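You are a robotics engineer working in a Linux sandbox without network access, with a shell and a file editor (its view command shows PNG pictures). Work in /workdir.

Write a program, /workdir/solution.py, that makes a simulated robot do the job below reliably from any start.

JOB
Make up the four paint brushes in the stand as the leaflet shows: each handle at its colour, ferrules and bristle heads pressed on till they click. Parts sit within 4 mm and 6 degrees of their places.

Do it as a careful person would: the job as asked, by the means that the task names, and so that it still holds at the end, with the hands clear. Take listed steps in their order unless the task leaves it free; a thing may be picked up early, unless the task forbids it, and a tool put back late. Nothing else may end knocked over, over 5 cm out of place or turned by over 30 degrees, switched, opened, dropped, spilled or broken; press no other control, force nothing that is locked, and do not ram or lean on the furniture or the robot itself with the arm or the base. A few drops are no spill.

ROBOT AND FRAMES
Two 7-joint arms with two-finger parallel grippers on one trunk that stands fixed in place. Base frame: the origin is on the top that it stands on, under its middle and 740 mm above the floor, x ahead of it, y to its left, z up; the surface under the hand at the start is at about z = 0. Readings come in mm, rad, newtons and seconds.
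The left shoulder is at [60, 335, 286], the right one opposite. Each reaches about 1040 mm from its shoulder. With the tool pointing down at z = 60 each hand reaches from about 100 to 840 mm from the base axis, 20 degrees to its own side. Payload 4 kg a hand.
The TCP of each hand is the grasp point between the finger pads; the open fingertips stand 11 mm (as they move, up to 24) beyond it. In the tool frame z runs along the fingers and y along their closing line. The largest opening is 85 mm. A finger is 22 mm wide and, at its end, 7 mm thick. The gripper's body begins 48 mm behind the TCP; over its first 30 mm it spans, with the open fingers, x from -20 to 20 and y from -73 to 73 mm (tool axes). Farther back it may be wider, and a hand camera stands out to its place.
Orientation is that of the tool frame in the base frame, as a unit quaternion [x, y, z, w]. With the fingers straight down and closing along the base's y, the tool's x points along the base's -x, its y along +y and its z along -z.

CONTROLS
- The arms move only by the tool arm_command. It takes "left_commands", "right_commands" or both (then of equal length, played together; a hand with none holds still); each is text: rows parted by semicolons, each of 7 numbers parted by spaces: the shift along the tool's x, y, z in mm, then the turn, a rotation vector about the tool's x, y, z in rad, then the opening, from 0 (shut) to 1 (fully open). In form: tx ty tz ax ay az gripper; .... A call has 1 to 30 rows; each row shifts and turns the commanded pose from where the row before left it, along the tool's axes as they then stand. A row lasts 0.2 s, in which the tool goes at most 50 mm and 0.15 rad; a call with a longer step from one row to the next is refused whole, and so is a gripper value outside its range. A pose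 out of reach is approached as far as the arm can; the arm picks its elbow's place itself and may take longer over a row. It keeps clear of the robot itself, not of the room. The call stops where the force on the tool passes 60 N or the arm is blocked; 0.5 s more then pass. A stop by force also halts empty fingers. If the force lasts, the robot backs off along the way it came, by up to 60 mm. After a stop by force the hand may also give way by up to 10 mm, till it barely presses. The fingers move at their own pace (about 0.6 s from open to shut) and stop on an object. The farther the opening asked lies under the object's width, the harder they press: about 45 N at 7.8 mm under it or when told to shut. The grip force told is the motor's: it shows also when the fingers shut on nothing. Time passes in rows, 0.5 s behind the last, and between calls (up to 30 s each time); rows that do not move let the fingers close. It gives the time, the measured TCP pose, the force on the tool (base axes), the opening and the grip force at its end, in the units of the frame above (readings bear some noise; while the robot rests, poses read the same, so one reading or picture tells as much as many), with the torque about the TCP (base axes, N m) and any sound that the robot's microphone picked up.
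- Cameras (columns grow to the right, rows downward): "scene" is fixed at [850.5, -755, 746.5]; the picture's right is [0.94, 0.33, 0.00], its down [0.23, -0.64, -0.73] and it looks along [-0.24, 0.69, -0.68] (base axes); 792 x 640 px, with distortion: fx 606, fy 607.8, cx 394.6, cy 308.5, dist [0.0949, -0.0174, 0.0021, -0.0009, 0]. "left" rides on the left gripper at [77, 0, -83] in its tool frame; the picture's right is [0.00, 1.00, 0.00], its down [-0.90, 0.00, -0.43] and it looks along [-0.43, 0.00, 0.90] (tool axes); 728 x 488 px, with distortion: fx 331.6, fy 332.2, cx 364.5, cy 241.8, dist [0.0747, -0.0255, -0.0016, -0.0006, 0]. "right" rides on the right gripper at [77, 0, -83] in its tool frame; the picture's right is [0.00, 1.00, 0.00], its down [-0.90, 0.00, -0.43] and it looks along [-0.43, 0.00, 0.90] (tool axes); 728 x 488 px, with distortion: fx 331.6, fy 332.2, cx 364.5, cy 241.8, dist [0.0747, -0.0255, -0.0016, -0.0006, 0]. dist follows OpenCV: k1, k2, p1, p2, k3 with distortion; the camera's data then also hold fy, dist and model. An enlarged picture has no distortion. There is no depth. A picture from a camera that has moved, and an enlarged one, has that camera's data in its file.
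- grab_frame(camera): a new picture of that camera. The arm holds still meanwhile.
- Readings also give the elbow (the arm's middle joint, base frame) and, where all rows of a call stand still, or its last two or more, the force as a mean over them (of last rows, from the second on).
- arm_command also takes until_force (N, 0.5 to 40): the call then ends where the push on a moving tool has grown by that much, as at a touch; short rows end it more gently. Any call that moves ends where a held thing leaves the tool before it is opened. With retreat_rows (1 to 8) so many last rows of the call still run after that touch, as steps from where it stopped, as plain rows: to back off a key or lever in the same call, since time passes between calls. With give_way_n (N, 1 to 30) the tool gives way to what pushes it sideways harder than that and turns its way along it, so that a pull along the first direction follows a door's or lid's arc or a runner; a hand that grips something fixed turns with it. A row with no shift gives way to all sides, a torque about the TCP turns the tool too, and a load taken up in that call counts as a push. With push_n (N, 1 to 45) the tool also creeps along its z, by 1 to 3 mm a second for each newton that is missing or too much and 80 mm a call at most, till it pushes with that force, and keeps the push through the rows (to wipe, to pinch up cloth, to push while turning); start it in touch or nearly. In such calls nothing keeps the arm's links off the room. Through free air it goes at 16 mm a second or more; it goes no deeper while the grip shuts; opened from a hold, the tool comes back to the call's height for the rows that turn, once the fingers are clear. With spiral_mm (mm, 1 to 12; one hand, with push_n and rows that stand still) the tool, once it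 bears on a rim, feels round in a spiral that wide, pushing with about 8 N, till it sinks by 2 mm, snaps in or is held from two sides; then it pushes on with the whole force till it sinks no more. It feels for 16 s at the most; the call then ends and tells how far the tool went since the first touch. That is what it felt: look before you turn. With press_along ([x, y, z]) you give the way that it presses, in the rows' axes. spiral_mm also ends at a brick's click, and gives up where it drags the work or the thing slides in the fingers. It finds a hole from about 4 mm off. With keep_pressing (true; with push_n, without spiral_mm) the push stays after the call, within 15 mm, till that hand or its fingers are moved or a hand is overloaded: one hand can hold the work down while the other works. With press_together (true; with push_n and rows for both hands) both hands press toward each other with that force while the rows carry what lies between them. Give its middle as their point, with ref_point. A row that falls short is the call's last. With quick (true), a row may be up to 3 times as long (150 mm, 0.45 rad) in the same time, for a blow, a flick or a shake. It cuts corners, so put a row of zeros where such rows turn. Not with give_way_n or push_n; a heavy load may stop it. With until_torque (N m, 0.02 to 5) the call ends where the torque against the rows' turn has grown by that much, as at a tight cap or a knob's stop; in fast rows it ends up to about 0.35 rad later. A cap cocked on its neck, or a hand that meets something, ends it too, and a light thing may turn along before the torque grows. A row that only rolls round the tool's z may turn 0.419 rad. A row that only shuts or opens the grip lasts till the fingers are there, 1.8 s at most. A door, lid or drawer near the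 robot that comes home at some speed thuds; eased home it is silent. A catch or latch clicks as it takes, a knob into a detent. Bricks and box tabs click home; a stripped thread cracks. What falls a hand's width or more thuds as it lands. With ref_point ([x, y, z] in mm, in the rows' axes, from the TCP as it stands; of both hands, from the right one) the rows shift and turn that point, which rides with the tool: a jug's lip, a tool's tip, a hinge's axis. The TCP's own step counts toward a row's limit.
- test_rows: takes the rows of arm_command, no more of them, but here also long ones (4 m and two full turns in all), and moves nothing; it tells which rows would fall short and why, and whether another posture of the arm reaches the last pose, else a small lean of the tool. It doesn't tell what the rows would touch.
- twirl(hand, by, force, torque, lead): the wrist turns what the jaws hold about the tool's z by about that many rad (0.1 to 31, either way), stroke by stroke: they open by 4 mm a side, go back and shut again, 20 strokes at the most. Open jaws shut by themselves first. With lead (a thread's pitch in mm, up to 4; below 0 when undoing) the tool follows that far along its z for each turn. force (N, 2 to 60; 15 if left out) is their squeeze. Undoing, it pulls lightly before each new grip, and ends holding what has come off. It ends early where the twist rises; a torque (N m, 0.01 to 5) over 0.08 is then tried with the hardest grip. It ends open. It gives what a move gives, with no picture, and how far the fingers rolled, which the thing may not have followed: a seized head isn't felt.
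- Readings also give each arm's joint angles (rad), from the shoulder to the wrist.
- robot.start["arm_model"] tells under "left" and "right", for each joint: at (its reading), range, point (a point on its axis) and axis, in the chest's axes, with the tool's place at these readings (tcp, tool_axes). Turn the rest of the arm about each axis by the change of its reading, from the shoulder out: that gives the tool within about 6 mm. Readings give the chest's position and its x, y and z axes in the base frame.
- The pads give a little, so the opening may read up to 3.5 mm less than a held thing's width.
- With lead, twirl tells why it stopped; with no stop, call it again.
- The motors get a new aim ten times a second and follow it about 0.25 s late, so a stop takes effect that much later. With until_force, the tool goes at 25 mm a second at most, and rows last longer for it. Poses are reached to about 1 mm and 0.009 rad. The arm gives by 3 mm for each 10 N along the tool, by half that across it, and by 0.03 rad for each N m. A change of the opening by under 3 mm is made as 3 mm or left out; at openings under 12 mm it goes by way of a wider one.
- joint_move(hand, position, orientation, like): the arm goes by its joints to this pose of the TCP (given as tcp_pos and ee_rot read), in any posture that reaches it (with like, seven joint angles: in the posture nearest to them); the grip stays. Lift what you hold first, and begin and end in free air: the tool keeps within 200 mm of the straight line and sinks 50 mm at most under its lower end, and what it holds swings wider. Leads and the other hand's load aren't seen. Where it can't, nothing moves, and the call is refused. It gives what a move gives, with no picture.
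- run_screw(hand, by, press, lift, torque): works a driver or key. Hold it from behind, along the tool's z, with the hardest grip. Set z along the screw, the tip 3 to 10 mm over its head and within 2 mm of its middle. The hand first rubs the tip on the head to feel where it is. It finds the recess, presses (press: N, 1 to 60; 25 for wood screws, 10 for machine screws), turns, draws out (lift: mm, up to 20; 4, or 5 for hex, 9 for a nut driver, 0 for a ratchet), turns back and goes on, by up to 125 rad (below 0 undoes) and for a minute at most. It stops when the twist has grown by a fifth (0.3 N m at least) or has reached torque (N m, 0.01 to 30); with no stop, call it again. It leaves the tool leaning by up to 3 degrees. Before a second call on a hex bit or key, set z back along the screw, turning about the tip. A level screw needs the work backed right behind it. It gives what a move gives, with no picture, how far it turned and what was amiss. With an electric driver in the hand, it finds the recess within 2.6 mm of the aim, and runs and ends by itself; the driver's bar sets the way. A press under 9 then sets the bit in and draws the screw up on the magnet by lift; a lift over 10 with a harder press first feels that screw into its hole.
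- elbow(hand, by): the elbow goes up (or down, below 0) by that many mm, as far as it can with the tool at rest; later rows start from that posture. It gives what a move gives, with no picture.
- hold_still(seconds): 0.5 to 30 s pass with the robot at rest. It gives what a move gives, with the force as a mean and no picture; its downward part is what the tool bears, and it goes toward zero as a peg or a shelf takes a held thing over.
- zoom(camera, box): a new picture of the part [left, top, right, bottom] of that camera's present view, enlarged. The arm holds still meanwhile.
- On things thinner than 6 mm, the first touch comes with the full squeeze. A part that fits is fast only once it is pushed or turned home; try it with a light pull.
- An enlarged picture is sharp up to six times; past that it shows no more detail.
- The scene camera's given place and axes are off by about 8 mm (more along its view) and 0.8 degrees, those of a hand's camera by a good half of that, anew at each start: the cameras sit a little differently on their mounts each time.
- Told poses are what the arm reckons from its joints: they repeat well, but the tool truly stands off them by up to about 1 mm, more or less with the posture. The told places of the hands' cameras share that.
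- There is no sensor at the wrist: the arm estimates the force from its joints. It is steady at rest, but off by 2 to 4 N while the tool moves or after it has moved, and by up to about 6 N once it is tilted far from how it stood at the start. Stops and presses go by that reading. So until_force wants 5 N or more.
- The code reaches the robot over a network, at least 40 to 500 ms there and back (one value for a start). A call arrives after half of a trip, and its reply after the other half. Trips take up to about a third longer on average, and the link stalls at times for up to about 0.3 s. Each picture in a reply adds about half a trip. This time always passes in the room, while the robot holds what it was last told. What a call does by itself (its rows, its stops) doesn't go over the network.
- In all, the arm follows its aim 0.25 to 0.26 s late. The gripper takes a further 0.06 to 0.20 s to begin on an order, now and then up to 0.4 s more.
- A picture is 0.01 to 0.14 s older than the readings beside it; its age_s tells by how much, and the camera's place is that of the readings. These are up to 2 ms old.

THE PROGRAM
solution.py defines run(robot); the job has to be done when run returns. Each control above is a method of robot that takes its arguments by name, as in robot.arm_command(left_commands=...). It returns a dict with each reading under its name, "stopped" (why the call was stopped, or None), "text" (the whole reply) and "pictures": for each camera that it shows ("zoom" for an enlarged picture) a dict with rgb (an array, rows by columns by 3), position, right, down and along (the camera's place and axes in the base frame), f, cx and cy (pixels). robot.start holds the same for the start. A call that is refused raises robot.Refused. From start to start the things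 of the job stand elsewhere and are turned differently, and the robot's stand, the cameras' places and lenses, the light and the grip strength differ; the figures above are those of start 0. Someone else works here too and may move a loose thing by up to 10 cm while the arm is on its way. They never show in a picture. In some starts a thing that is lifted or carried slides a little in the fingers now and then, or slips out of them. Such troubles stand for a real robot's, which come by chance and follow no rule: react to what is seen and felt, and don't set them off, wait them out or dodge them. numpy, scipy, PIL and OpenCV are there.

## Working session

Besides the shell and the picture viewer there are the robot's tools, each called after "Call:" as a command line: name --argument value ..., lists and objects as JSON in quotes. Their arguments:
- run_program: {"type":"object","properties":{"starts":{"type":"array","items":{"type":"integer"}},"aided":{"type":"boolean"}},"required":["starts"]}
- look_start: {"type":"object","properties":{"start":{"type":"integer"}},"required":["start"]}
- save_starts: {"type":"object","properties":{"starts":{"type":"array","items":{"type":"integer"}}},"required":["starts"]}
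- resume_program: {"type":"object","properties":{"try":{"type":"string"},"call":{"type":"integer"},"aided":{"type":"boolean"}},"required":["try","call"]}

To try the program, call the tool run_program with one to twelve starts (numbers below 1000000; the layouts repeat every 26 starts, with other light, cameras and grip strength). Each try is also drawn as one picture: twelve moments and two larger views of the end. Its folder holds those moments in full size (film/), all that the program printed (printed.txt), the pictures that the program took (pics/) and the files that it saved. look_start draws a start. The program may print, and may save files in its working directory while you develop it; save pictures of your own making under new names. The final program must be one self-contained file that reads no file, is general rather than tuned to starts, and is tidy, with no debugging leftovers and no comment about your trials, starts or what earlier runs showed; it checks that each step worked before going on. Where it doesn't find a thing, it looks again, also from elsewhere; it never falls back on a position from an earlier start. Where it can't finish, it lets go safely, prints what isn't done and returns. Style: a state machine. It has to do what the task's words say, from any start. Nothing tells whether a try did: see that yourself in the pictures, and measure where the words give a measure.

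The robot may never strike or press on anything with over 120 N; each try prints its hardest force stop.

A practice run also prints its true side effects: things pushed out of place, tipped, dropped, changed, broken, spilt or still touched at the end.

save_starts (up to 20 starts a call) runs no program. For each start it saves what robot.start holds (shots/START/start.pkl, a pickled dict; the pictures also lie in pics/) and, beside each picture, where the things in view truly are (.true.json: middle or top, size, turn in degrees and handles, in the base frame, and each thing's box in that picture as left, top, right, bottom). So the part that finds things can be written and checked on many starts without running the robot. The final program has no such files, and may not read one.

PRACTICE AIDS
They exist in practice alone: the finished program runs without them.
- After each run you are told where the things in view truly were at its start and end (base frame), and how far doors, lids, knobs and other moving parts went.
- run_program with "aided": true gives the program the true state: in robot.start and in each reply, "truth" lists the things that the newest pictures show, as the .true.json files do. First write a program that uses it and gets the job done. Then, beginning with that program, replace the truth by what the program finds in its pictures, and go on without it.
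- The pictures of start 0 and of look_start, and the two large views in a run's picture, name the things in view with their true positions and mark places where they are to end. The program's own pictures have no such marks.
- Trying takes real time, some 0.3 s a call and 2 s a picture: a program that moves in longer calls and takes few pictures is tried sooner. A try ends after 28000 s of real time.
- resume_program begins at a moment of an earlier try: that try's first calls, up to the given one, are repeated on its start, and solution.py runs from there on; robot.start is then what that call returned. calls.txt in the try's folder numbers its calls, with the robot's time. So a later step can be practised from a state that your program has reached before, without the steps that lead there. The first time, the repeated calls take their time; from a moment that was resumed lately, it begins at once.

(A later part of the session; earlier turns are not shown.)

```bash
cd /workdir; cat > mont.py <<'E'
import sys,cv2,numpy as np
def mont(files,out,cols,w=None):
    ims=[cv2.imread(f) if isinstance(f,str) else f for f in files]
    if w: ims=[cv2.resize(i,(w,int(i.shape[0]*w/i.shape[1])),interpolation=cv2.INTER_AREA) for i in ims]
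    H=max(i.shape[0] for i in ims);W=max(i.shape[1] for i in ims)
    rows=(len(ims)+cols-1)//cols
    M=np.zeros((rows*H,cols*W,3),np.uint8)
    for k,i in enumerate(ims):
        r,c=divmod(k,cols);M[r*H:r*H+i.shape[0],c*W:c*W+i.shape[1]]=i
    cv2.imwrite(out,M)
if __name__=='__main__':
    mont(sys.argv[4:],sys.argv[1],int(sys.argv[2]),int(sys.argv[3]))
E
python3 mont.py m1.png 3 640 shots/{1,2,4,6,7,8}/pics/000_scene.png
```

```text
(no output)
```

View /workdir/m1.png

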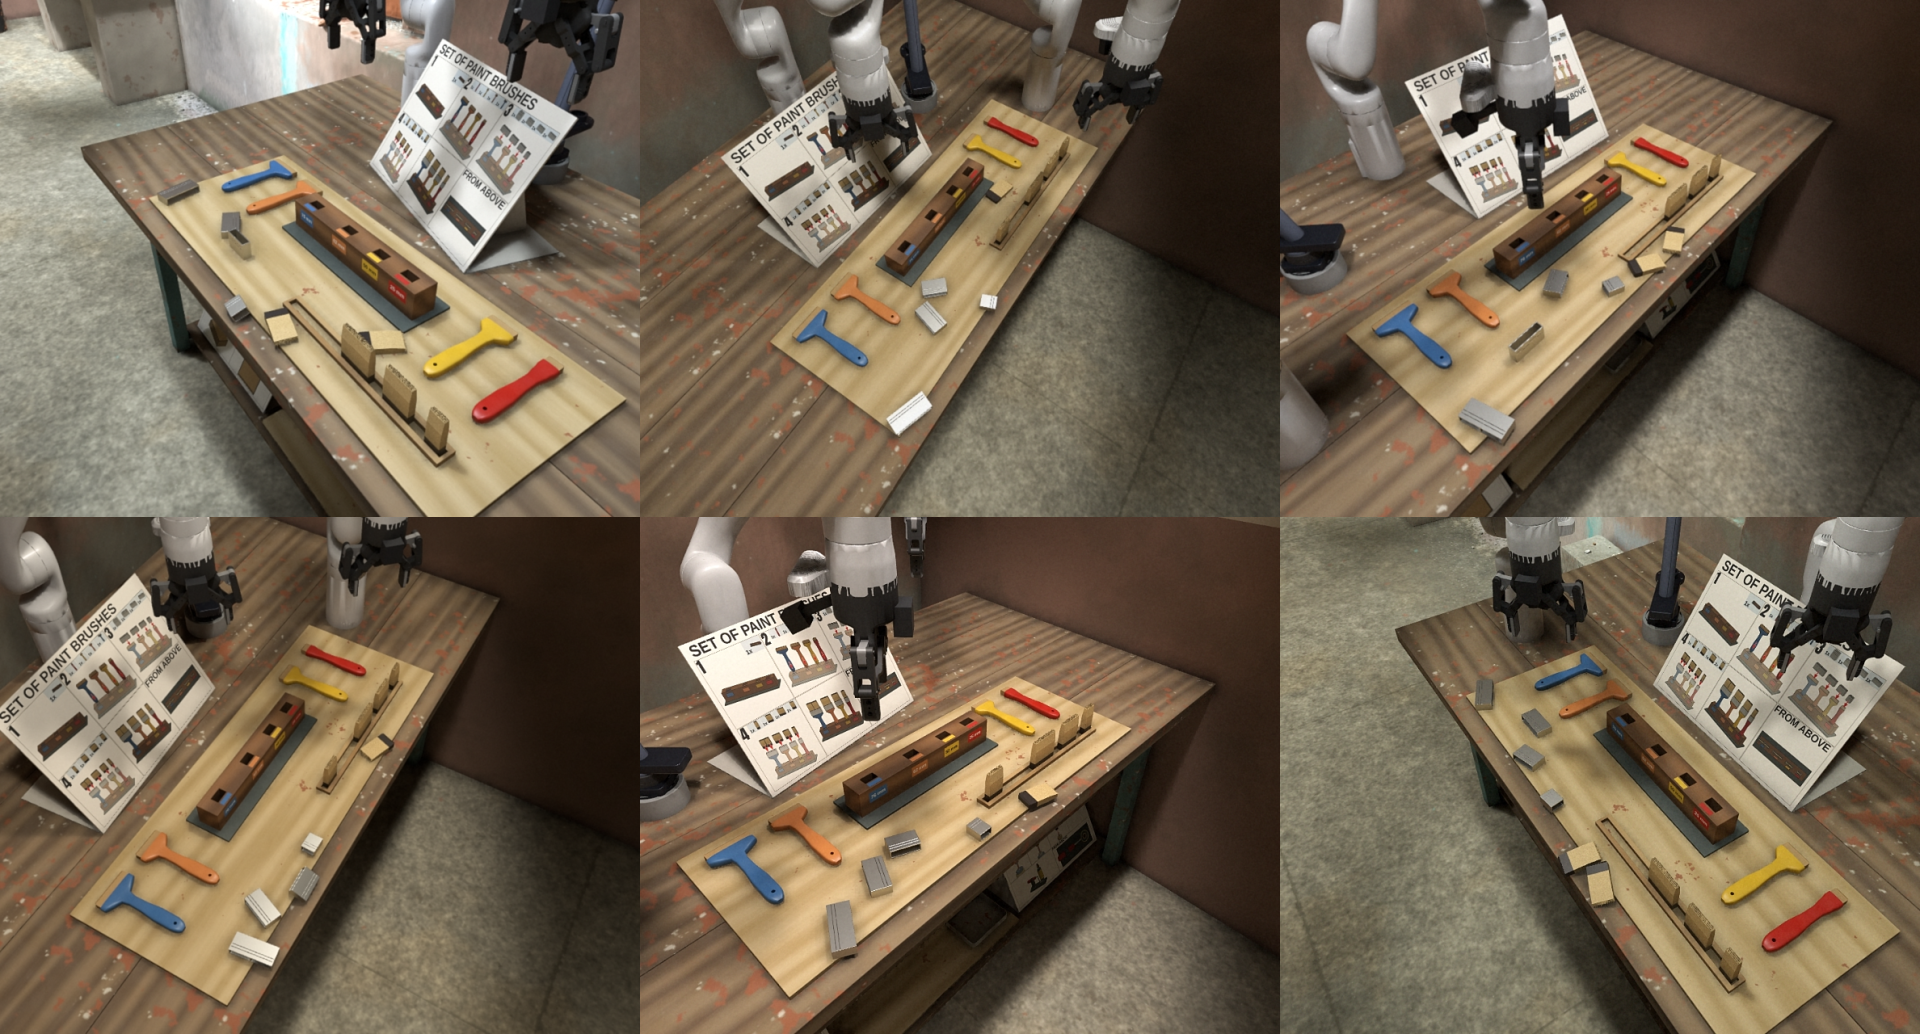

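```bash
cd /workdir; cat > solution.py <<'E'
def run(robot):
    for box in [(450,40,720,340),(490,70,620,200),(590,100,720,230),(455,135,585,275),(540,200,670,330),(360,235,460,315),(440,300,560,400),(180,200,320,330),(270,350,390,440),(400,380,520,470),(510,380,700,530),(470,430,600,590)]:
        r=robot.zoom(camera='scene',box=list(box))
        print(r['text'], r['pictures']['zoom']['rgb'].shape, {k:v for k,v in r['pictures']['zoom'].items() if k!='rgb'})
    print(robot.start.get('truth'))
    print(dir(robot))
E
```

```text
(no output)
```

Call:
run_program --starts '[1]' --aided true

```text
start 1: the program ran to its end; ended at 1 s after 12 calls; force stops 0; side effects: none; picture: runs/003_start1/film.png
truly, at the start (base frame, mm): blue brush handle middle [532.0, -325.0, 17.0], turned 90.0 degrees; orange brush handle middle [532.0, -220.0, 17.0], turned 90.0 degrees; yellow brush handle middle [532.0, 290.0, 17.0], turned 90.0 degrees; red brush handle middle [532.0, 380.0, 17.0], turned 90.0 degrees; double tin ferrule middle [693.0, -365.0, 18.0], turned 10.0 degrees; twin bristle head middle [729.0, 93.0, 15.0], turned 164.0 degrees; twin bristle head middle [624.0, 208.0, 15.0], turned -120.0 degrees; wide tin ferrule middle [662.0, -195.0, 18.0], turned -119.0 degrees; wide bristle head middle [683.0, 226.0, 44.0], turned 90.0 degrees; medium tin ferrule middle [683.0, -120.0, 26.0], turned 90.0 degrees; medium bristle head middle [683.0, 312.0, 44.0], turned 90.0 degrees; narrow tin ferrule middle [762.0, 16.0, 13.0], turned -8.0 degrees; narrow bristle head middle [683.0, 379.0, 44.0], turned 90.0 degrees; brush leaflet middle [244.0, -22.0, 133.0], turned 74.0 degrees; brush stand middle [533.0, 35.0, 40.0], turned 90.0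 degrees; brush job board middle [583.0, 35.0, 9.0], turned 90.0 degrees
truly, at the end (base frame, mm): blue brush handle middle [532.0, -325.0, 17.0], turned 90.0 degrees; orange brush handle middle [532.0, -220.0, 17.0], turned 90.0 degrees; yellow brush handle middle [532.0, 290.0, 17.0], turned 90.0 degrees; red brush handle middle [532.0, 380.0, 17.0], turned 90.0 degrees; double tin ferrule middle [693.0, -365.0, 18.0], turned 10.0 degrees; twin bristle head middle [729.0, 93.0, 15.0], turned 164.0 degrees; twin bristle head middle [624.0, 208.0, 15.0], turned -120.0 degrees; wide tin ferrule middle [662.0, -195.0, 18.0], turned -119.0 degrees; wide bristle head middle [683.0, 226.0, 44.0], turned 90.0 degrees; medium tin ferrule middle [683.0, -120.0, 26.0], turned 90.0 degrees; medium bristle head middle [683.0, 312.0, 44.0], turned 90.0 degrees; narrow tin ferrule middle [762.0, 16.0, 13.0], turned -8.0 degrees; narrow bristle head middle [683.0, 379.0, 44.0], turned 90.0 degrees; brush leaflet middle [244.0, -22.0, 133.0], turned 74.0 degrees; brush stand middle [533.0, 35.0, 40.0], turned 90.0 degrees; brush job board middle [583.0, 35.0, 9.0], turned 90.0 degrees
0, 26.0]}, {'name': 'yellow brush handle', 'centre': [532.0, 290.0, 17.0], 'size': [54.0, 17.0, 163.0], 'yaw': 90.0, 'tilt': 90, 'foot_top_z': [8.0, 26.0]}, {'name': 'red brush handle', 'centre': [532.0, 380.0, 17.0], 'size': [29.0, 17.0, 163.0], 'yaw': 90.0, 'tilt': 90, 'foot_top_z': [8.0, 26.0]}, {'name': 'double tin ferrule', 'centre': [693.0, -365.0, 18.0], 'size': [80.0, 17.0, 34.0], 'yaw': 10.0, 'tilt': 90, 'foot_top_z': [9.0, 26.0]}, {'name': 'twin bristle head', 'centre': [729.0, 93.0, 15.0], 'size': [36.0, 12.0, 69.0], 'yaw': 164.0, 'tilt': 90, 'foot_top_z': [9.0, 21.0]}, {'name': 'twin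 bristle head', 'centre': [624.0, 208.0, 15.0], 'size': [36.0, 12.0, 69.0], 'yaw': -120.0, 'tilt': 90, 'foot_top_z': [9.0, 21.0]}, {'name': 'wide tin ferrule', 'centre': [662.0, -195.0, 18.0], 'size': [66.0, 17.0, 34.0], 'yaw': -119.0, 'tilt': 90, 'foot_top_z': [9.0, 26.0]}, {'name': 'wide bristle head', 'centre': [683.0, 226.0, 44.0], 'size': [61.0, 12.0, 69.0], 'yaw': 90.0, 'tilt': 0, 'foot_top_z': [9.0, 78.0]}, {'name': 'medium tin ferrule', 'centre': [683.0, -120.0, 26.0], 'size': [54.0, 17.0, 34.0], 'yaw': 90.0, 'tilt': 0, 'foot_top_z': [9.0, 43.0]}, {'name': 'medium bristle head', 'centre': [683.0, 312.0, 44.0], 'size': [49.0, 12.0, 69.0], 'yaw': 90.0, 'tilt': 0, 'foot_top_z': [9.0, 78.0]}, {'name': 'narrow tin ferrule', 'centre': [762.0, 16.0, 13.0], 'size': [29.0, 17.0, 34.0], 'yaw': -8.0, 'tilt': 90, 'foot_top_z': [0.0, 27.0]}, {'name': 'narrow bristle head', 'centre': [683.0, 379.0, 44.0], 'size': [24.0, 12.0, 69.0], 'yaw': 90.0, 'tilt': 0, 'foot_top_z': [9.0, 78.0]}, {'name': 'brush leaflet', 'centre': [244.0, -22.0, 133.0], 'size': [420.0, 193.0, 265.0], 'yaw': 74.0, 'tilt': 0, 'foot_top_z': [0.0, 265.0]}, {'name': 'brush stand', 'centre': [533.0, 35.0, 40.0], 'size': [350.0, 100.0, 61.0], 'yaw': 90.0, 'tilt': 0, 'foot_top_z': [9.0, 70.0]}, {'name': 'brush job board', 'centre': [583.0, 35.0, 9.0], 'size': [860.0, 330.0, 18.0], 'yaw': 90.0, 'tilt': 0, 'foot_top_z': [0.0, 18.0]}]
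['Refused', '__class__', '__copy__', '__deepcopy__', '__delattr__', '__dict__', '__dir__', '__doc__', '__eq__', '__firstlineno__', '__format__', '__ge__', '__getattr__', '__getattribute__', '__getstate__', '__gt__', '__hash__', '__init__', '__init_subclass__', '__le__', '__lt__', '__module__', '__ne__', '__new__', '__reduce__', '__reduce_ex__', '__repr__', '__setattr__', '__sizeof__', '__static_attributes__', '__str__', '__subclasshook__', '__weakref__', '_answer', '_n', 'start']
```

```bash
cd /workdir; ls runs/003_start1 runs/003_start1/pics; head -c 1500 runs/003_start1/printed.txt; python3 mont.py m1.png 2 900 $(ls runs/003_start1/pics/*zoom*.png | sed -n 2,5p);  python3 mont.py m2.png 3 660 $(ls runs/003_start1/pics/*zoom*.png | sed -n 6,12p)
```

```text
runs/003_start1:
calls.txt
film
film.png
pics
printed.txt
solution.py

runs/003_start1/pics:
000_left.json
000_left.png
000_right.json
000_right.png
000_scene.json
000_scene.png
001_zoom.json
001_zoom.png
002_zoom.json
002_zoom.png
003_zoom.json
003_zoom.png
004_zoom.json
004_zoom.png
005_zoom.json
005_zoom.png
006_zoom.json
006_zoom.png
007_zoom.json
007_zoom.png
008_zoom.json
008_zoom.png
009_zoom.json
009_zoom.png
010_zoom.json
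010_zoom.png
011_zoom.json
011_zoom.png
012_zoom.json
012_zoom.png
2.16 times; it has an f, cx and cy of its own (639, 792, 3) {'position': array([1042.6,  657.8,  637.9]), 'right': array([-0.8313,  0.5559,  0.    ]), 'down': array([ 0.3235,  0.4838, -0.8132]), 'along': array([-0.452, -0.676, -0.582]), 'f': 1549.7, 'cx': -8.0, 'cy': 570.9, 'age_s': 0.077}
4.98 times; it has an f, cx and cy of its own (639, 792, 3) {'position': array([1042.6,  657.8,  637.9]), 'right': array([-0.8313,  0.5559,  0.    ]), 'down': array([ 0.3235,  0.4838, -0.8132]), 'along': array([-0.452, -0.676, -0.582]), 'f': 3579.2, 'cx': -395.1, 'cy': 1173.0, 'age_s': 0.11}
4.98 times; it has an f, cx and cy of its own (639, 792, 3) {'position': array([1042.6,  657.8,  637.9]), 'right': array([-0.8313,  0.5559,  0.    ]), 'down': array([ 0.3235,  0.4838, -0.8132]), 'along': array([-0.452, -0.676, -0.582]), 'f': 3579.2, 'cx': -880.7, 'cy': 1023.1, 'age_s': 0.086}
4.60 times; it has an f, cx and cy of its own (639, 792, 3) {'position': array([1042.6,  657.8,  637.9]), 'right': array([-0.8313,  0.5559,  0.    ]), 'down': array([ 0.3235,  0.4838, -0.8132]), 'along': array([-0.452, -0.676, -0.582]), 'f': 3304.1, 'cx': -177.2, 'cy': 791.5, 'age_s': 0.062}
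4.95 times; it has an f, cx and cy of its own (639, 792, 3) {'position': array([1042.6,  657.8,  637.9]), 'right': array([-0.8313,  0.5559,  0.    ]), 'down': array([ 0.3235,  0.4838, -0.8132]), 'along': array([-0.452, -0.676, -0.582]), 'f': 3558.9, 'cx': -635.5, 'cy': 533.2, 'age_s': 0.095}
7.93 times; it has an f, cx and cy o
```

View /workdir/m1.png

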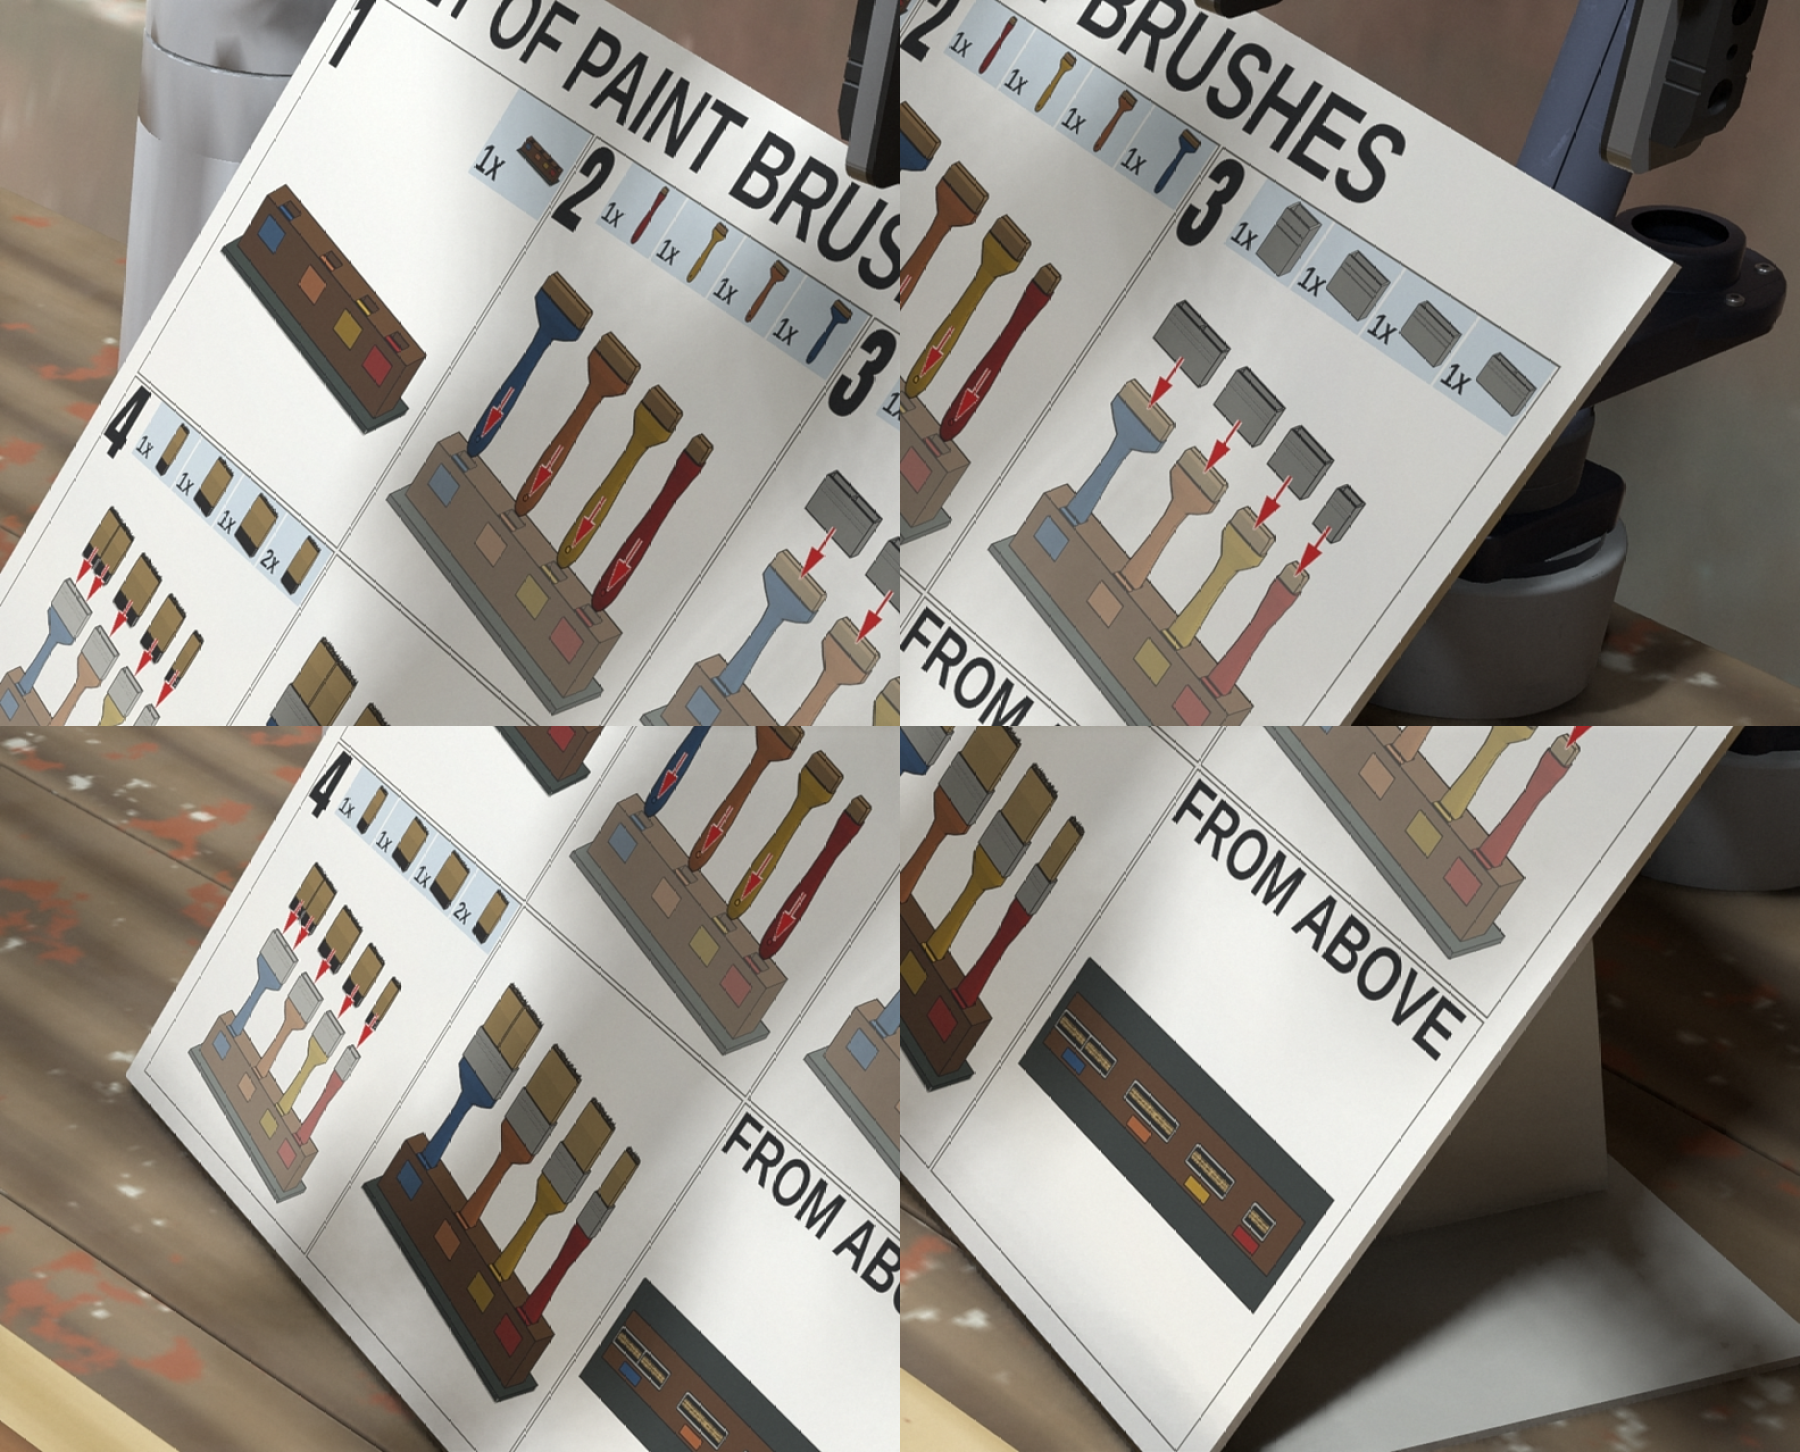

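View /workdir/m2.png

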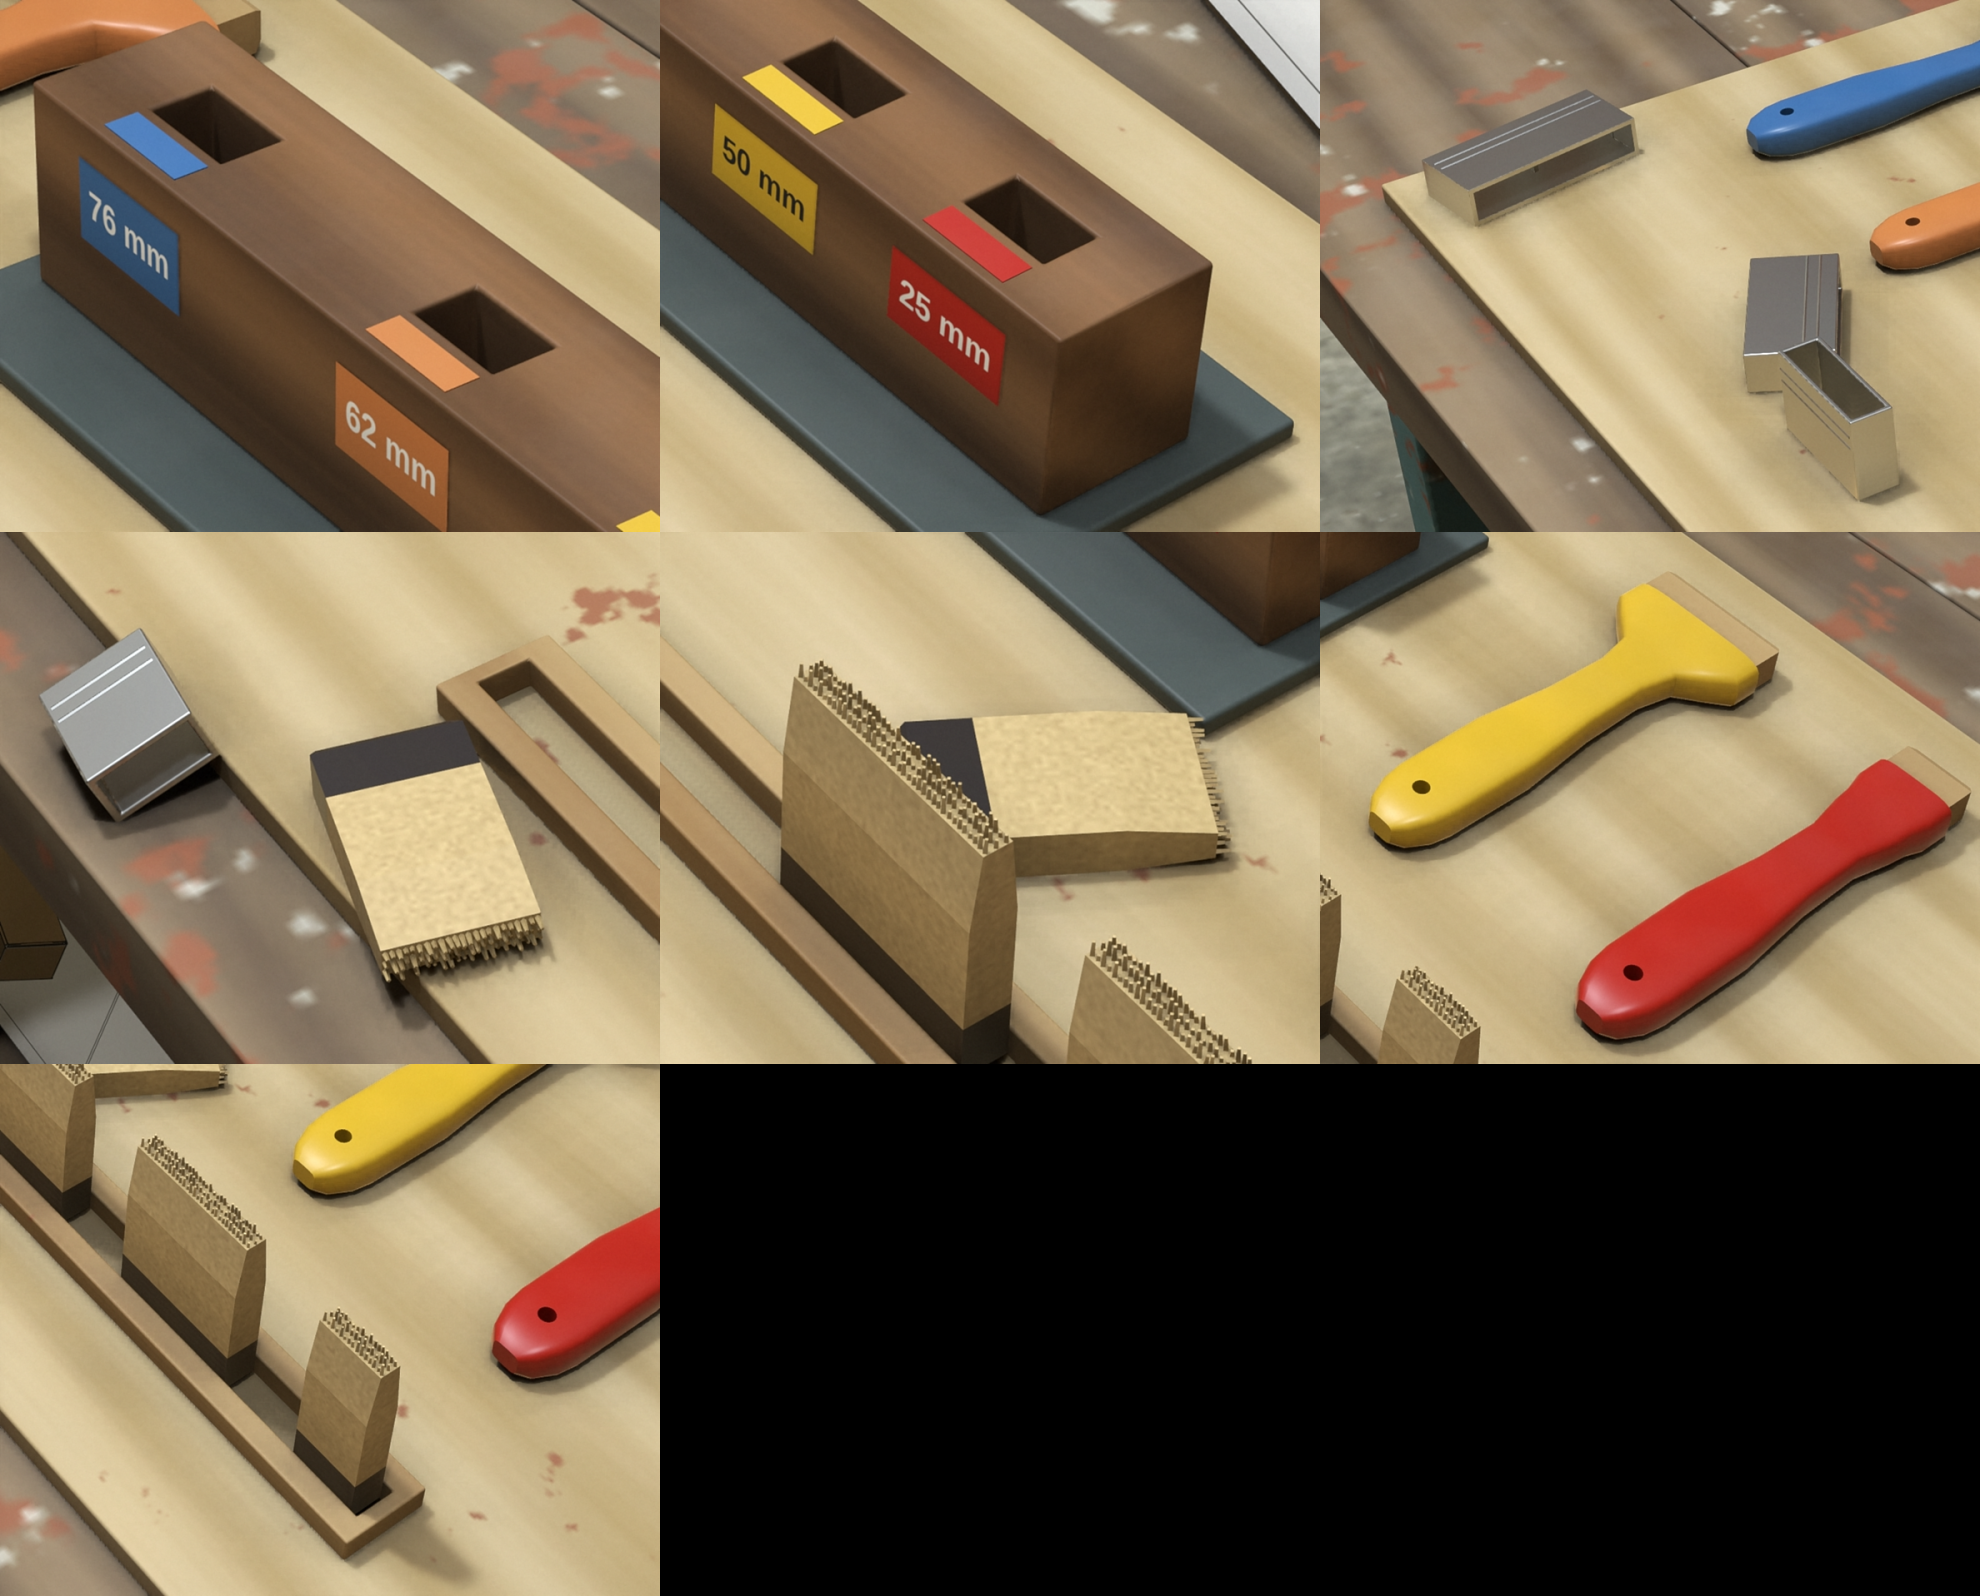

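```bash
cd /workdir; cat > solution.py <<'E'
import time,os
def run(robot):
    print(os.getcwd())
    def T(f,**k):
        t=time.time()
        try:
            r=getattr(robot,f)(**k)
        except robot.Refused as e:
            print(f,'REFUSED',e);return
        print('==',f,k,round(time.time()-t,2),'s', {a:b for a,b in r.items() if a not in('pictures','truth','text') and not a.startswith('left') and not a.startswith('chest')}, list(r.get('pictures',{})), 'truth' in r)
        print('   TEXT:',[l for l in r['text'].split('\n') if not l.startswith(('left_','right_','chest'))])
        return r
    T('arm_command',right_commands='0 0 20 0 0 0 1;0 0 20 0 0 0 1')
    T('arm_command',right_commands='0 0 0 0 0 0 1')
    T('arm_command',right_commands='0.3 0 0 0 0 0 1')
    T('arm_command',right_commands='0.3 0 0 0 0 0 0.5')
    T('test_rows',right_commands='-600 0 0 0 0 0 0.5')
    T('test_rows',right_commands='-60 0 0 0 0 0 0.5')
    T('hold_still',seconds=0.5)
    T('joint_move',hand='right',position=[550,-250,250],orientation=[1,0,0,0])
    T('grab_frame',camera='right')
    T('zoom',camera='right',box=[200,100,500,300])
E
```

```text
(no output)
```

Call:
run_program --starts '[1]' --aided true

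```text
start 1: the program ran to its end; ended at 13 s after 10 calls; force stops 0; side effects: none; picture: runs/004_start1/film.png
truly, at the start (base frame, mm): blue brush handle middle [532.0, -325.0, 17.0], turned 90.0 degrees; orange brush handle middle [532.0, -220.0, 17.0], turned 90.0 degrees; yellow brush handle middle [532.0, 290.0, 17.0], turned 90.0 degrees; red brush handle middle [532.0, 380.0, 17.0], turned 90.0 degrees; double tin ferrule middle [693.0, -365.0, 18.0], turned 10.0 degrees; twin bristle head middle [729.0, 93.0, 15.0], turned 164.0 degrees; twin bristle head middle [624.0, 208.0, 15.0], turned -120.0 degrees; wide tin ferrule middle [662.0, -195.0, 18.0], turned -119.0 degrees; wide bristle head middle [683.0, 226.0, 44.0], turned 90.0 degrees; medium tin ferrule middle [683.0, -120.0, 26.0], turned 90.0 degrees; medium bristle head middle [683.0, 312.0, 44.0], turned 90.0 degrees; narrow tin ferrule middle [762.0, 16.0, 13.0], turned -8.0 degrees; narrow bristle head middle [683.0, 379.0, 44.0], turned 90.0 degrees; brush leaflet middle [244.0, -22.0, 133.0], turned 74.0 degrees; brush stand middle [533.0, 35.0, 40.0], turned 90.0 degrees; brush job board middle [583.0, 35.0, 9.0], turned 90.0 degrees
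truly, at the end (base frame, mm): blue brush handle middle [532.0, -325.0, 17.0], turned 90.0 degrees; orange brush handle middle [532.0, -220.0, 17.0], turned 90.0 degrees; yellow brush handle middle [532.0, 290.0, 17.0], turned 90.0 degrees; red brush handle middle [532.0, 380.0, 17.0], turned 90.0 degrees; double tin ferrule middle [693.0, -365.0, 18.0], turned 10.0 degrees; twin bristle head middle [729.0, 93.0, 15.0], turned 164.0 degrees; twin bristle head middle [624.0, 208.0, 15.0], turned -120.0 degrees; wide tin ferrule middle [662.0, -195.0, 18.0], turned -119.0 degrees; wide bristle head middle [683.0, 226.0, 44.0], turned 90.0 degrees; medium tin ferrule middle [683.0, -120.0, 26.0], turned 90.0 degrees; medium bristle head middle [683.0, 312.0, 44.0], turned 90.0 degrees; narrow tin ferrule middle [762.0, 16.0, 13.0], turned -8.0 degrees; narrow bristle head middle [683.0, 379.0, 44.0], turned 90.0 degrees; brush stand middle [533.0, 35.0, 40.0], turned 90.0 degrees; brush job board middle [583.0, 35.0, 9.0], turned 90.0 degrees; brush leaflet middle [244.0, -22.0, 133.0], turned 74.0 degrees
s allow a turn about the tool's z of: [5.934, -1.396]"]
== arm_command {'right_commands': '0.3 0 0 0 0 0 0.5'} 0.7 s {'stopped': None, 'clock': 4.2, 'right_tcp_pos': [444.6, -116.9, 288.5], 'right_ee_rot': [0.002, 1.0, 0.001, 0.0], 'right_contact_force': [1.3, -0.3, -0.3], 'right_ft_torque': [0.26, 0.23, 0.14], 'right_width': 42.9, 'right_gripper_force': 0.1, 'right_joint angles': [0.157, 0.379, -0.501, 1.501, 0.183, 1.309, 2.463], 'right_elbow': [212.0, -312.1, 677.9], "right joints allow a turn about the tool's z of": [5.934, -1.396]} [] True
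   TEXT: ['clock: 4.2', "right joints allow a turn about the tool's z of: [5.934, -1.396]"]
== test_rows {'right_commands': '-600 0 0 0 0 0 0.5'} 0.2 s {'stopped': None, 'right hand would fall short': 'row 1 (row 1: joint 4 at its end (1 is at the shoulder); short by 353.0 mm and 0.0 rad; no clear posture reaches the last pose from here)'} [] True
   TEXT: ['right hand would fall short: row 1 (row 1: joint 4 at its end (1 is at the shoulder); short by 353.0 mm and 0.0 rad; no clear posture reaches the last pose from here)']
== test_rows {'right_commands': '-60 0 0 0 0 0 0.5'} 0.07 s {'stopped': None, 'every row is in reach': ''} [] True
   TEXT: ['every row is in reach']
== hold_still {'seconds': 0.5} 0.44 s {'stopped': None, 'clock': 5.3, 'right_tcp_pos': [444.6, -116.9, 288.5], 'right_ee_rot': [0.002, 1.0, 0.001, 0.0], 'right_contact_force': [1.3, -0.3, -0.3], 'right_mean force': [1.32, -0.32, -0.34], 'right_ft_torque': [0.28, 0.24, 0.16], 'right_width': 42.9, 'right_gripper_force': 0.1, 'right_joint angles': [0.157, 0.379, -0.501, 1.501, 0.183, 1.309, 2.463], 'right_elbow': [212.0, -312.1, 677.9]} [] True
   TEXT: ['clock: 5.3']
== joint_move {'hand': 'right', 'position': [550, -250, 250], 'orientation': [1, 0, 0, 0]} 3.49 s {'stopped': None, 'clock': 12.9, 'right_tcp_pos': [549.8, -250.0, 250.1], 'right_ee_rot': [1.0, 0.002, 0.0, 0.0], 'right_contact_force': [1.1, 0.6, 1.4], 'right_ft_torque': [0.06, 0.15, 0.23], 'right_width': 42.9, 'right_gripper_force': 0.1, 'right_joint angles': [0.485, 0.517, 0.532, 1.412, -0.264, 1.285, 0.066], 'right_elbow': [249.1, -237.1, 650.0]} [] True
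   TEXT: ['clock: 12.9']
== grab_frame {'camera': 'right'} 0.9 s {'stopped': None, 'taken': ''} ['right'] True
   TEXT: ['taken']
== zoom {'camera': 'right', 'box': [200, 100, 500, 300]} 0.47 s {'stopped': None, '2.46 times; it has an f, cx and cy of its own': ''} ['zoom'] True
   TEXT: ['2.46 times; it has an f, cx and cy of its own']
```

```bash
cd /workdir; d=$(ls -d runs/* | tail -1); head -c 5200 $d/printed.txt; cat $d/calls.txt; ls $d/pics
```

```text
/workdir/runs/004_start1
== arm_command {'right_commands': '0 0 20 0 0 0 1;0 0 20 0 0 0 1'} 0.45 s {'stopped': None, 'clock': 1.0, 'right_tcp_pos': [445.0, -116.6, 288.8], 'right_ee_rot': [0.002, 1.0, 0.001, 0.0], 'right_contact_force': [0.7, -1.0, 0.0], 'right_ft_torque': [0.25, -0.04, 0.19], 'right_width': 85.3, 'right_gripper_force': 0.0, 'right_joint angles': [0.157, 0.379, -0.501, 1.499, 0.183, 1.311, 2.463], 'right_elbow': [212.0, -312.1, 677.9], "right joints allow a turn about the tool's z of": [5.934, -1.396]} [] True
   TEXT: ['clock: 1.0', "right joints allow a turn about the tool's z of: [5.934, -1.396]"]
== arm_command {'right_commands': '0 0 0 0 0 0 1'} 0.35 s {'stopped': None, 'clock': 1.7, 'right_tcp_pos': [445.0, -116.6, 288.8], 'right_ee_rot': [0.002, 1.0, 0.001, 0.0], 'right_contact_force': [0.8, -1.0, 0.0], 'right_mean force': [0.79, -0.99, -0.02], 'right_ft_torque': [0.26, -0.05, 0.18], 'right_width': 85.3, 'right_gripper_force': 0.0, 'right_joint angles': [0.157, 0.379, -0.501, 1.499, 0.183, 1.309, 2.463], 'right_elbow': [212.0, -312.1, 677.9], "right joints allow a turn about the tool's z of": [5.934, -1.396]} [] True
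   TEXT: ['clock: 1.7', "right joints allow a turn about the tool's z of: [5.934, -1.396]"]
== arm_command {'right_commands': '0.3 0 0 0 0 0 1'} 0.34 s {'stopped': None, 'clock': 2.5, 'right_tcp_pos': [445.0, -116.6, 288.8], 'right_ee_rot': [0.002, 1.0, 0.001, 0.0], 'right_contact_force': [0.8, -1.0, 0.0], 'right_ft_torque': [0.25, -0.04, 0.18], 'right_width': 85.3, 'right_gripper_force': 0.0, 'right_joint angles': [0.157, 0.379, -0.501, 1.499, 0.183, 1.309, 2.463], 'right_elbow': [212.0, -312.1, 677.9], "right joints allow a turn about the tool's z of": [5.934, -1.396]} [] True
   TEXT: ['clock: 2.5', "right joints allow a turn about the tool's z of: [5.934, -1.396]"]
== arm_command {'right_commands': '0.3 0 0 0 0 0 0.5'} 0.7 s {'stopped': None, 'clock': 4.2, 'right_tcp_pos': [444.6, -116.9, 288.5], 'right_ee_rot': [0.002, 1.0, 0.001, 0.0], 'right_contact_force': [1.3, -0.3, -0.3], 'right_ft_torque': [0.26, 0.23, 0.14], 'right_width': 42.9, 'right_gripper_force': 0.1, 'right_joint angles': [0.157, 0.379, -0.501, 1.501, 0.183, 1.309, 2.463], 'right_elbow': [212.0, -312.1, 677.9], "right joints allow a turn about the tool's z of": [5.934, -1.396]} [] True
   TEXT: ['clock: 4.2', "right joints allow a turn about the tool's z of: [5.934, -1.396]"]
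== test_rows {'right_commands': '-600 0 0 0 0 0 0.5'} 0.2 s {'stopped': None, 'right hand would fall short': 'row 1 (row 1: joint 4 at its end (1 is at the shoulder); short by 353.0 mm and 0.0 rad; no clear posture reaches the last pose from here)'} [] True
   TEXT: ['right hand would fall short: row 1 (row 1: joint 4 at its end (1 is at the shoulder); short by 353.0 mm and 0.0 rad; no clear posture reaches the last pose from here)']
== test_rows {'right_commands': '-60 0 0 0 0 0 0.5'} 0.07 s {'stopped': None, 'every row is in reach': ''} [] True
   TEXT: ['every row is in reach']
== hold_still {'seconds': 0.5} 0.44 s {'stopped': None, 'clock': 5.3, 'right_tcp_pos': [444.6, -116.9, 288.5], 'right_ee_rot': [0.002, 1.0, 0.001, 0.0], 'right_contact_force': [1.3, -0.3, -0.3], 'right_mean force': [1.32, -0.32, -0.34], 'right_ft_torque': [0.28, 0.24, 0.16], 'right_width': 42.9, 'right_gripper_force': 0.1, 'right_joint angles': [0.157, 0.379, -0.501, 1.501, 0.183, 1.309, 2.463], 'right_elbow': [212.0, -312.1, 677.9]} [] True
   TEXT: ['clock: 5.3']
== joint_move {'hand': 'right', 'position': [550, -250, 250], 'orientation': [1, 0, 0, 0]} 3.49 s {'stopped': None, 'clock': 12.9, 'right_tcp_pos': [549.8, -250.0, 250.1], 'right_ee_rot': [1.0, 0.002, 0.0, 0.0], 'right_contact_force': [1.1, 0.6, 1.4], 'right_ft_torque': [0.06, 0.15, 0.23], 'right_width': 42.9, 'right_gripper_force': 0.1, 'right_joint angles': [0.485, 0.517, 0.532, 1.412, -0.264, 1.285, 0.066], 'right_elbow': [249.1, -237.1, 650.0]} [] True
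   TEXT: ['clock: 12.9']
== grab_frame {'camera': 'right'} 0.9 s {'stopped': None, 'taken': ''} ['right'] True
   TEXT: ['taken']
== zoom {'camera': 'right', 'box': [200, 100, 500, 300]} 0.47 s {'stopped': None, '2.46 times; it has an f, cx and cy of its own': ''} ['zoom'] True
   TEXT: ['2.46 times; it has an f, cx and cy of its own']
1 1.0 s arm_command
2 1.7 s arm_command
3 2.5 s arm_command
4 4.2 s arm_command
5 4.2 s test_rows
6 4.3 s test_rows
7 5.3 s hold_still
8 12.9 s joint_move
9 13.0 s grab_frame
10 13.1 s zoom
000_left.json
000_left.png
000_right.json
000_right.png
000_scene.json
000_scene.png
011_right.json
011_right.png
012_zoom.json
012_zoom.png
```

```bash
mkdir -p /workdir/dev; cd /workdir; cat > dev/x0.py <<'E'
import numpy as np, pickle, time, cv2
from scipy.spatial.transform import Rotation as Rot
LOG=open('log.txt','w')
def log(*a):
    print(*a,file=LOG,flush=True)
np.set_printoptions(precision=2,suppress=True,linewidth=200)
def pose(R=None,p=(0,0,0)):
    T=np.eye(4)
    if R is not None: T[:3,:3]=R
    T[:3,3]=p; return T
def rot(v): return Rot.from_rotvec(v).as_matrix()
def rx(d): return rot([np.radians(d),0,0])
def ry(d): return rot([0,np.radians(d),0])
def rz(d): return rot([0,0,np.radians(d)])
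def shift(x,y,z): return pose(None,(x,y,z))
inv=np.linalg.inv
DOWN=np.diag([-1.,1,-1])
class Arm:
    def __init__(s,robot,name):
        s.robot=robot;s.name=name;s.read(robot.start);s.grip=1.0 if s.gf<5 else 0.0
        if s.gf<5: s.grip=min(1,s.width/85)
    def read(s,r):
        n=s.name
        s.r=r
        s.T=pose(Rot.from_quat(r[n+'_ee_rot']).as_matrix(),r[n+'_tcp_pos'])
        s.F=np.array(r[n+'_contact_force']);s.width=r[n+'_width'];s.q=np.array(r[n+'_joint angles']);s.gf=r[n+'_gripper_force']
    def report(s,tag):
        r=s.r
        log(tag,s.name,'t',r['clock'],'p',s.T[:3,3],'F',s.F,'M',r[s.name+'_ft_torque'],'w',s.width,s.gf,'q',s.q,r['stopped'] or '',[l for l in r['text'].split('\n') if not l.startswith(('left_','right_','chest','clock')) and 'joints allow' not in l])
    def send(s,rows,tag='',**k):
        txt=';'.join(' '.join('%.5f'%x for x in list(r[:6])+[r[6] if len(r)>6 else s.grip]) for r in rows)
        s.read(s.robot.arm_command(**{s.name+'_commands':txt},**k)); s.report(tag+str(k or ''))
        return s.r
    def rows(s,Ts,step=45,turn=0.14):
        out=[];A=s.T
        for B in Ts:
            rv=Rot.from_matrix(A[:3,:3].T@B[:3,:3]).as_rotvec();d=B[:3,3]-A[:3,3]
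            n=int(max(1,np.ceil(np.linalg.norm(d)/step),np.ceil(np.linalg.norm(rv)/turn)))
            for i in range(n):
                R=A[:3,:3]@rot(rv*i/n)
                out.append(list(R.T@d/n)+list(rv/n))
            A=B
        return out
    def go(s,*Ts,step=45,tag='go',**k):
        rows=s.rows(Ts,step)
        for i in range(0,len(rows),30):
            r=s.send(rows[i:i+30],tag,**k)
            if r['stopped']: return r
        if not k and np.linalg.norm(s.T[:3,3]-Ts[-1][:3,3])>0.7: r=s.send(s.rows(Ts[-1:])[:30],tag+' trim')
        return r
    def jaw(s,mm):
        s.grip=min(1,mm/85); return s.send([[0]*6],'jaw')
    def jmove(s,T,like=None):
        k={'like':list(like)} if like is not None else {}
        s.read(s.robot.joint_move(hand=s.name,position=T[:3,3].tolist(),orientation=Rot.from_matrix(T[:3,:3]).as_quat().tolist(),**k)); s.report('jmove')
CAMT=pose(np.array([[0,1,0],[-0.903,0,-0.4297],[-0.4297,0,0.903]]).T,(77,0,-83))
N=[0]
def snap(robot,cam,box=None,tag=''):
    r=robot.zoom(camera=cam,box=[int(b) for b in box]) if box is not None else robot.grab_frame(camera=cam)
    p=list(r['pictures'].values())[0]; N[0]+=1
    cv2.imwrite(f's{N[0]:02d}_{cam}{tag}.png',p['rgb'][...,::-1]); pickle.dump({k:v for k,v in p.items() if k!='rgb'},open(f's{N[0]:02d}_{cam}{tag}.pkl','wb'))
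    return r
def zoom_at(robot,cam,P,rad,arm=None,tag=''):
    c=CAMS[cam]
    C=arm.T@CAMT if arm else pose(np.array([c['right'],c['down'],c['along']]).T,c['position'])
    q=inv(C)@np.r_[P[:3],1]; u=c['cx']+c['f']*q[0]/q[2]; v=c['cy']+c['f']*q[1]/q[2]; h=c['f']*rad/q[2]
    H,W=c['rgb'].shape[:2]
    return snap(robot,cam,[max(0,u-h),max(0,v-h),min(W,u+h),min(H,v+h)],tag)
CAMS={}
def setup(robot):
    th=[]
    for c in('scene','left','right'):
        if c in robot.start.get('pictures',{}): CAMS[c]=robot.start['pictures'][c]; th+=robot.start.get('truth',[])
        else:
            r=robot.grab_frame(camera=c);CAMS[c]=r['pictures'][c]; th+=r.get('truth',[])
    st=[t for t in th if t['name']=='brush stand'][0]
    return Arm(robot,'left'),Arm(robot,'right'),pose(rz(st['yaw']-90),st['centre'][:2]+[0])
def tell(r,*names):
    for t in r['truth']:
        if any(n in t['name'] for n in names): log('   TRUE',t)
E
cat dev/x0.py - > solution.py <<'E'
def run(robot):
    L,R,B=setup(robot)
    # hand shape from the scene camera
    c=CAMS['scene']; 
    al=np.array(c['along']); rt=np.array(c['right'])
    L.go(pose(DOWN,(420,420,380)))
    R.go(pose(rz(-34)@DOWN,(600,0,200)))
    zoom_at(robot,'scene',R.T@[0,0,-110,1],150,tag='side')
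    R.jaw(17);zoom_at(robot,'scene',R.T@[0,0,-50,1],90,tag='side')
    R.go(pose(rz(-124)@DOWN,(600,0,200)))
    zoom_at(robot,'scene',R.T@[0,0,-50,1],90,tag='front')
    R.jaw(85);zoom_at(robot,'scene',R.T@[0,0,-110,1],150,tag='front')
    # straight-down views
    def top(A,u,v,z,h,rad,tag):
        C=B@pose(np.array([[0,1,0],[1,0,0],[0,0,-1.]]).T,(u,v,z+h))
        A.go(C@inv(CAMT)); return zoom_at(robot,A.name,B@[u,v,z,1],rad,A,tag)
    R.go(pose(DOWN,(560,0,250)))
    top(R,0,0,70,260,125,'stand')
    top(R,0,-75,70,200,60,'stand')
    top(R,0,-360,17,220,90,'blue')
    top(R,0,-255,17,220,90,'orange')
    R.go(pose(DOWN,(500,-350,250)))
    top(L,0,255,17,220,90,'yellow')
    top(L,0,345,17,220,90,'red')
    top(L,0,95,70,200,60,'stand')
E
```

```text
(no output)
```

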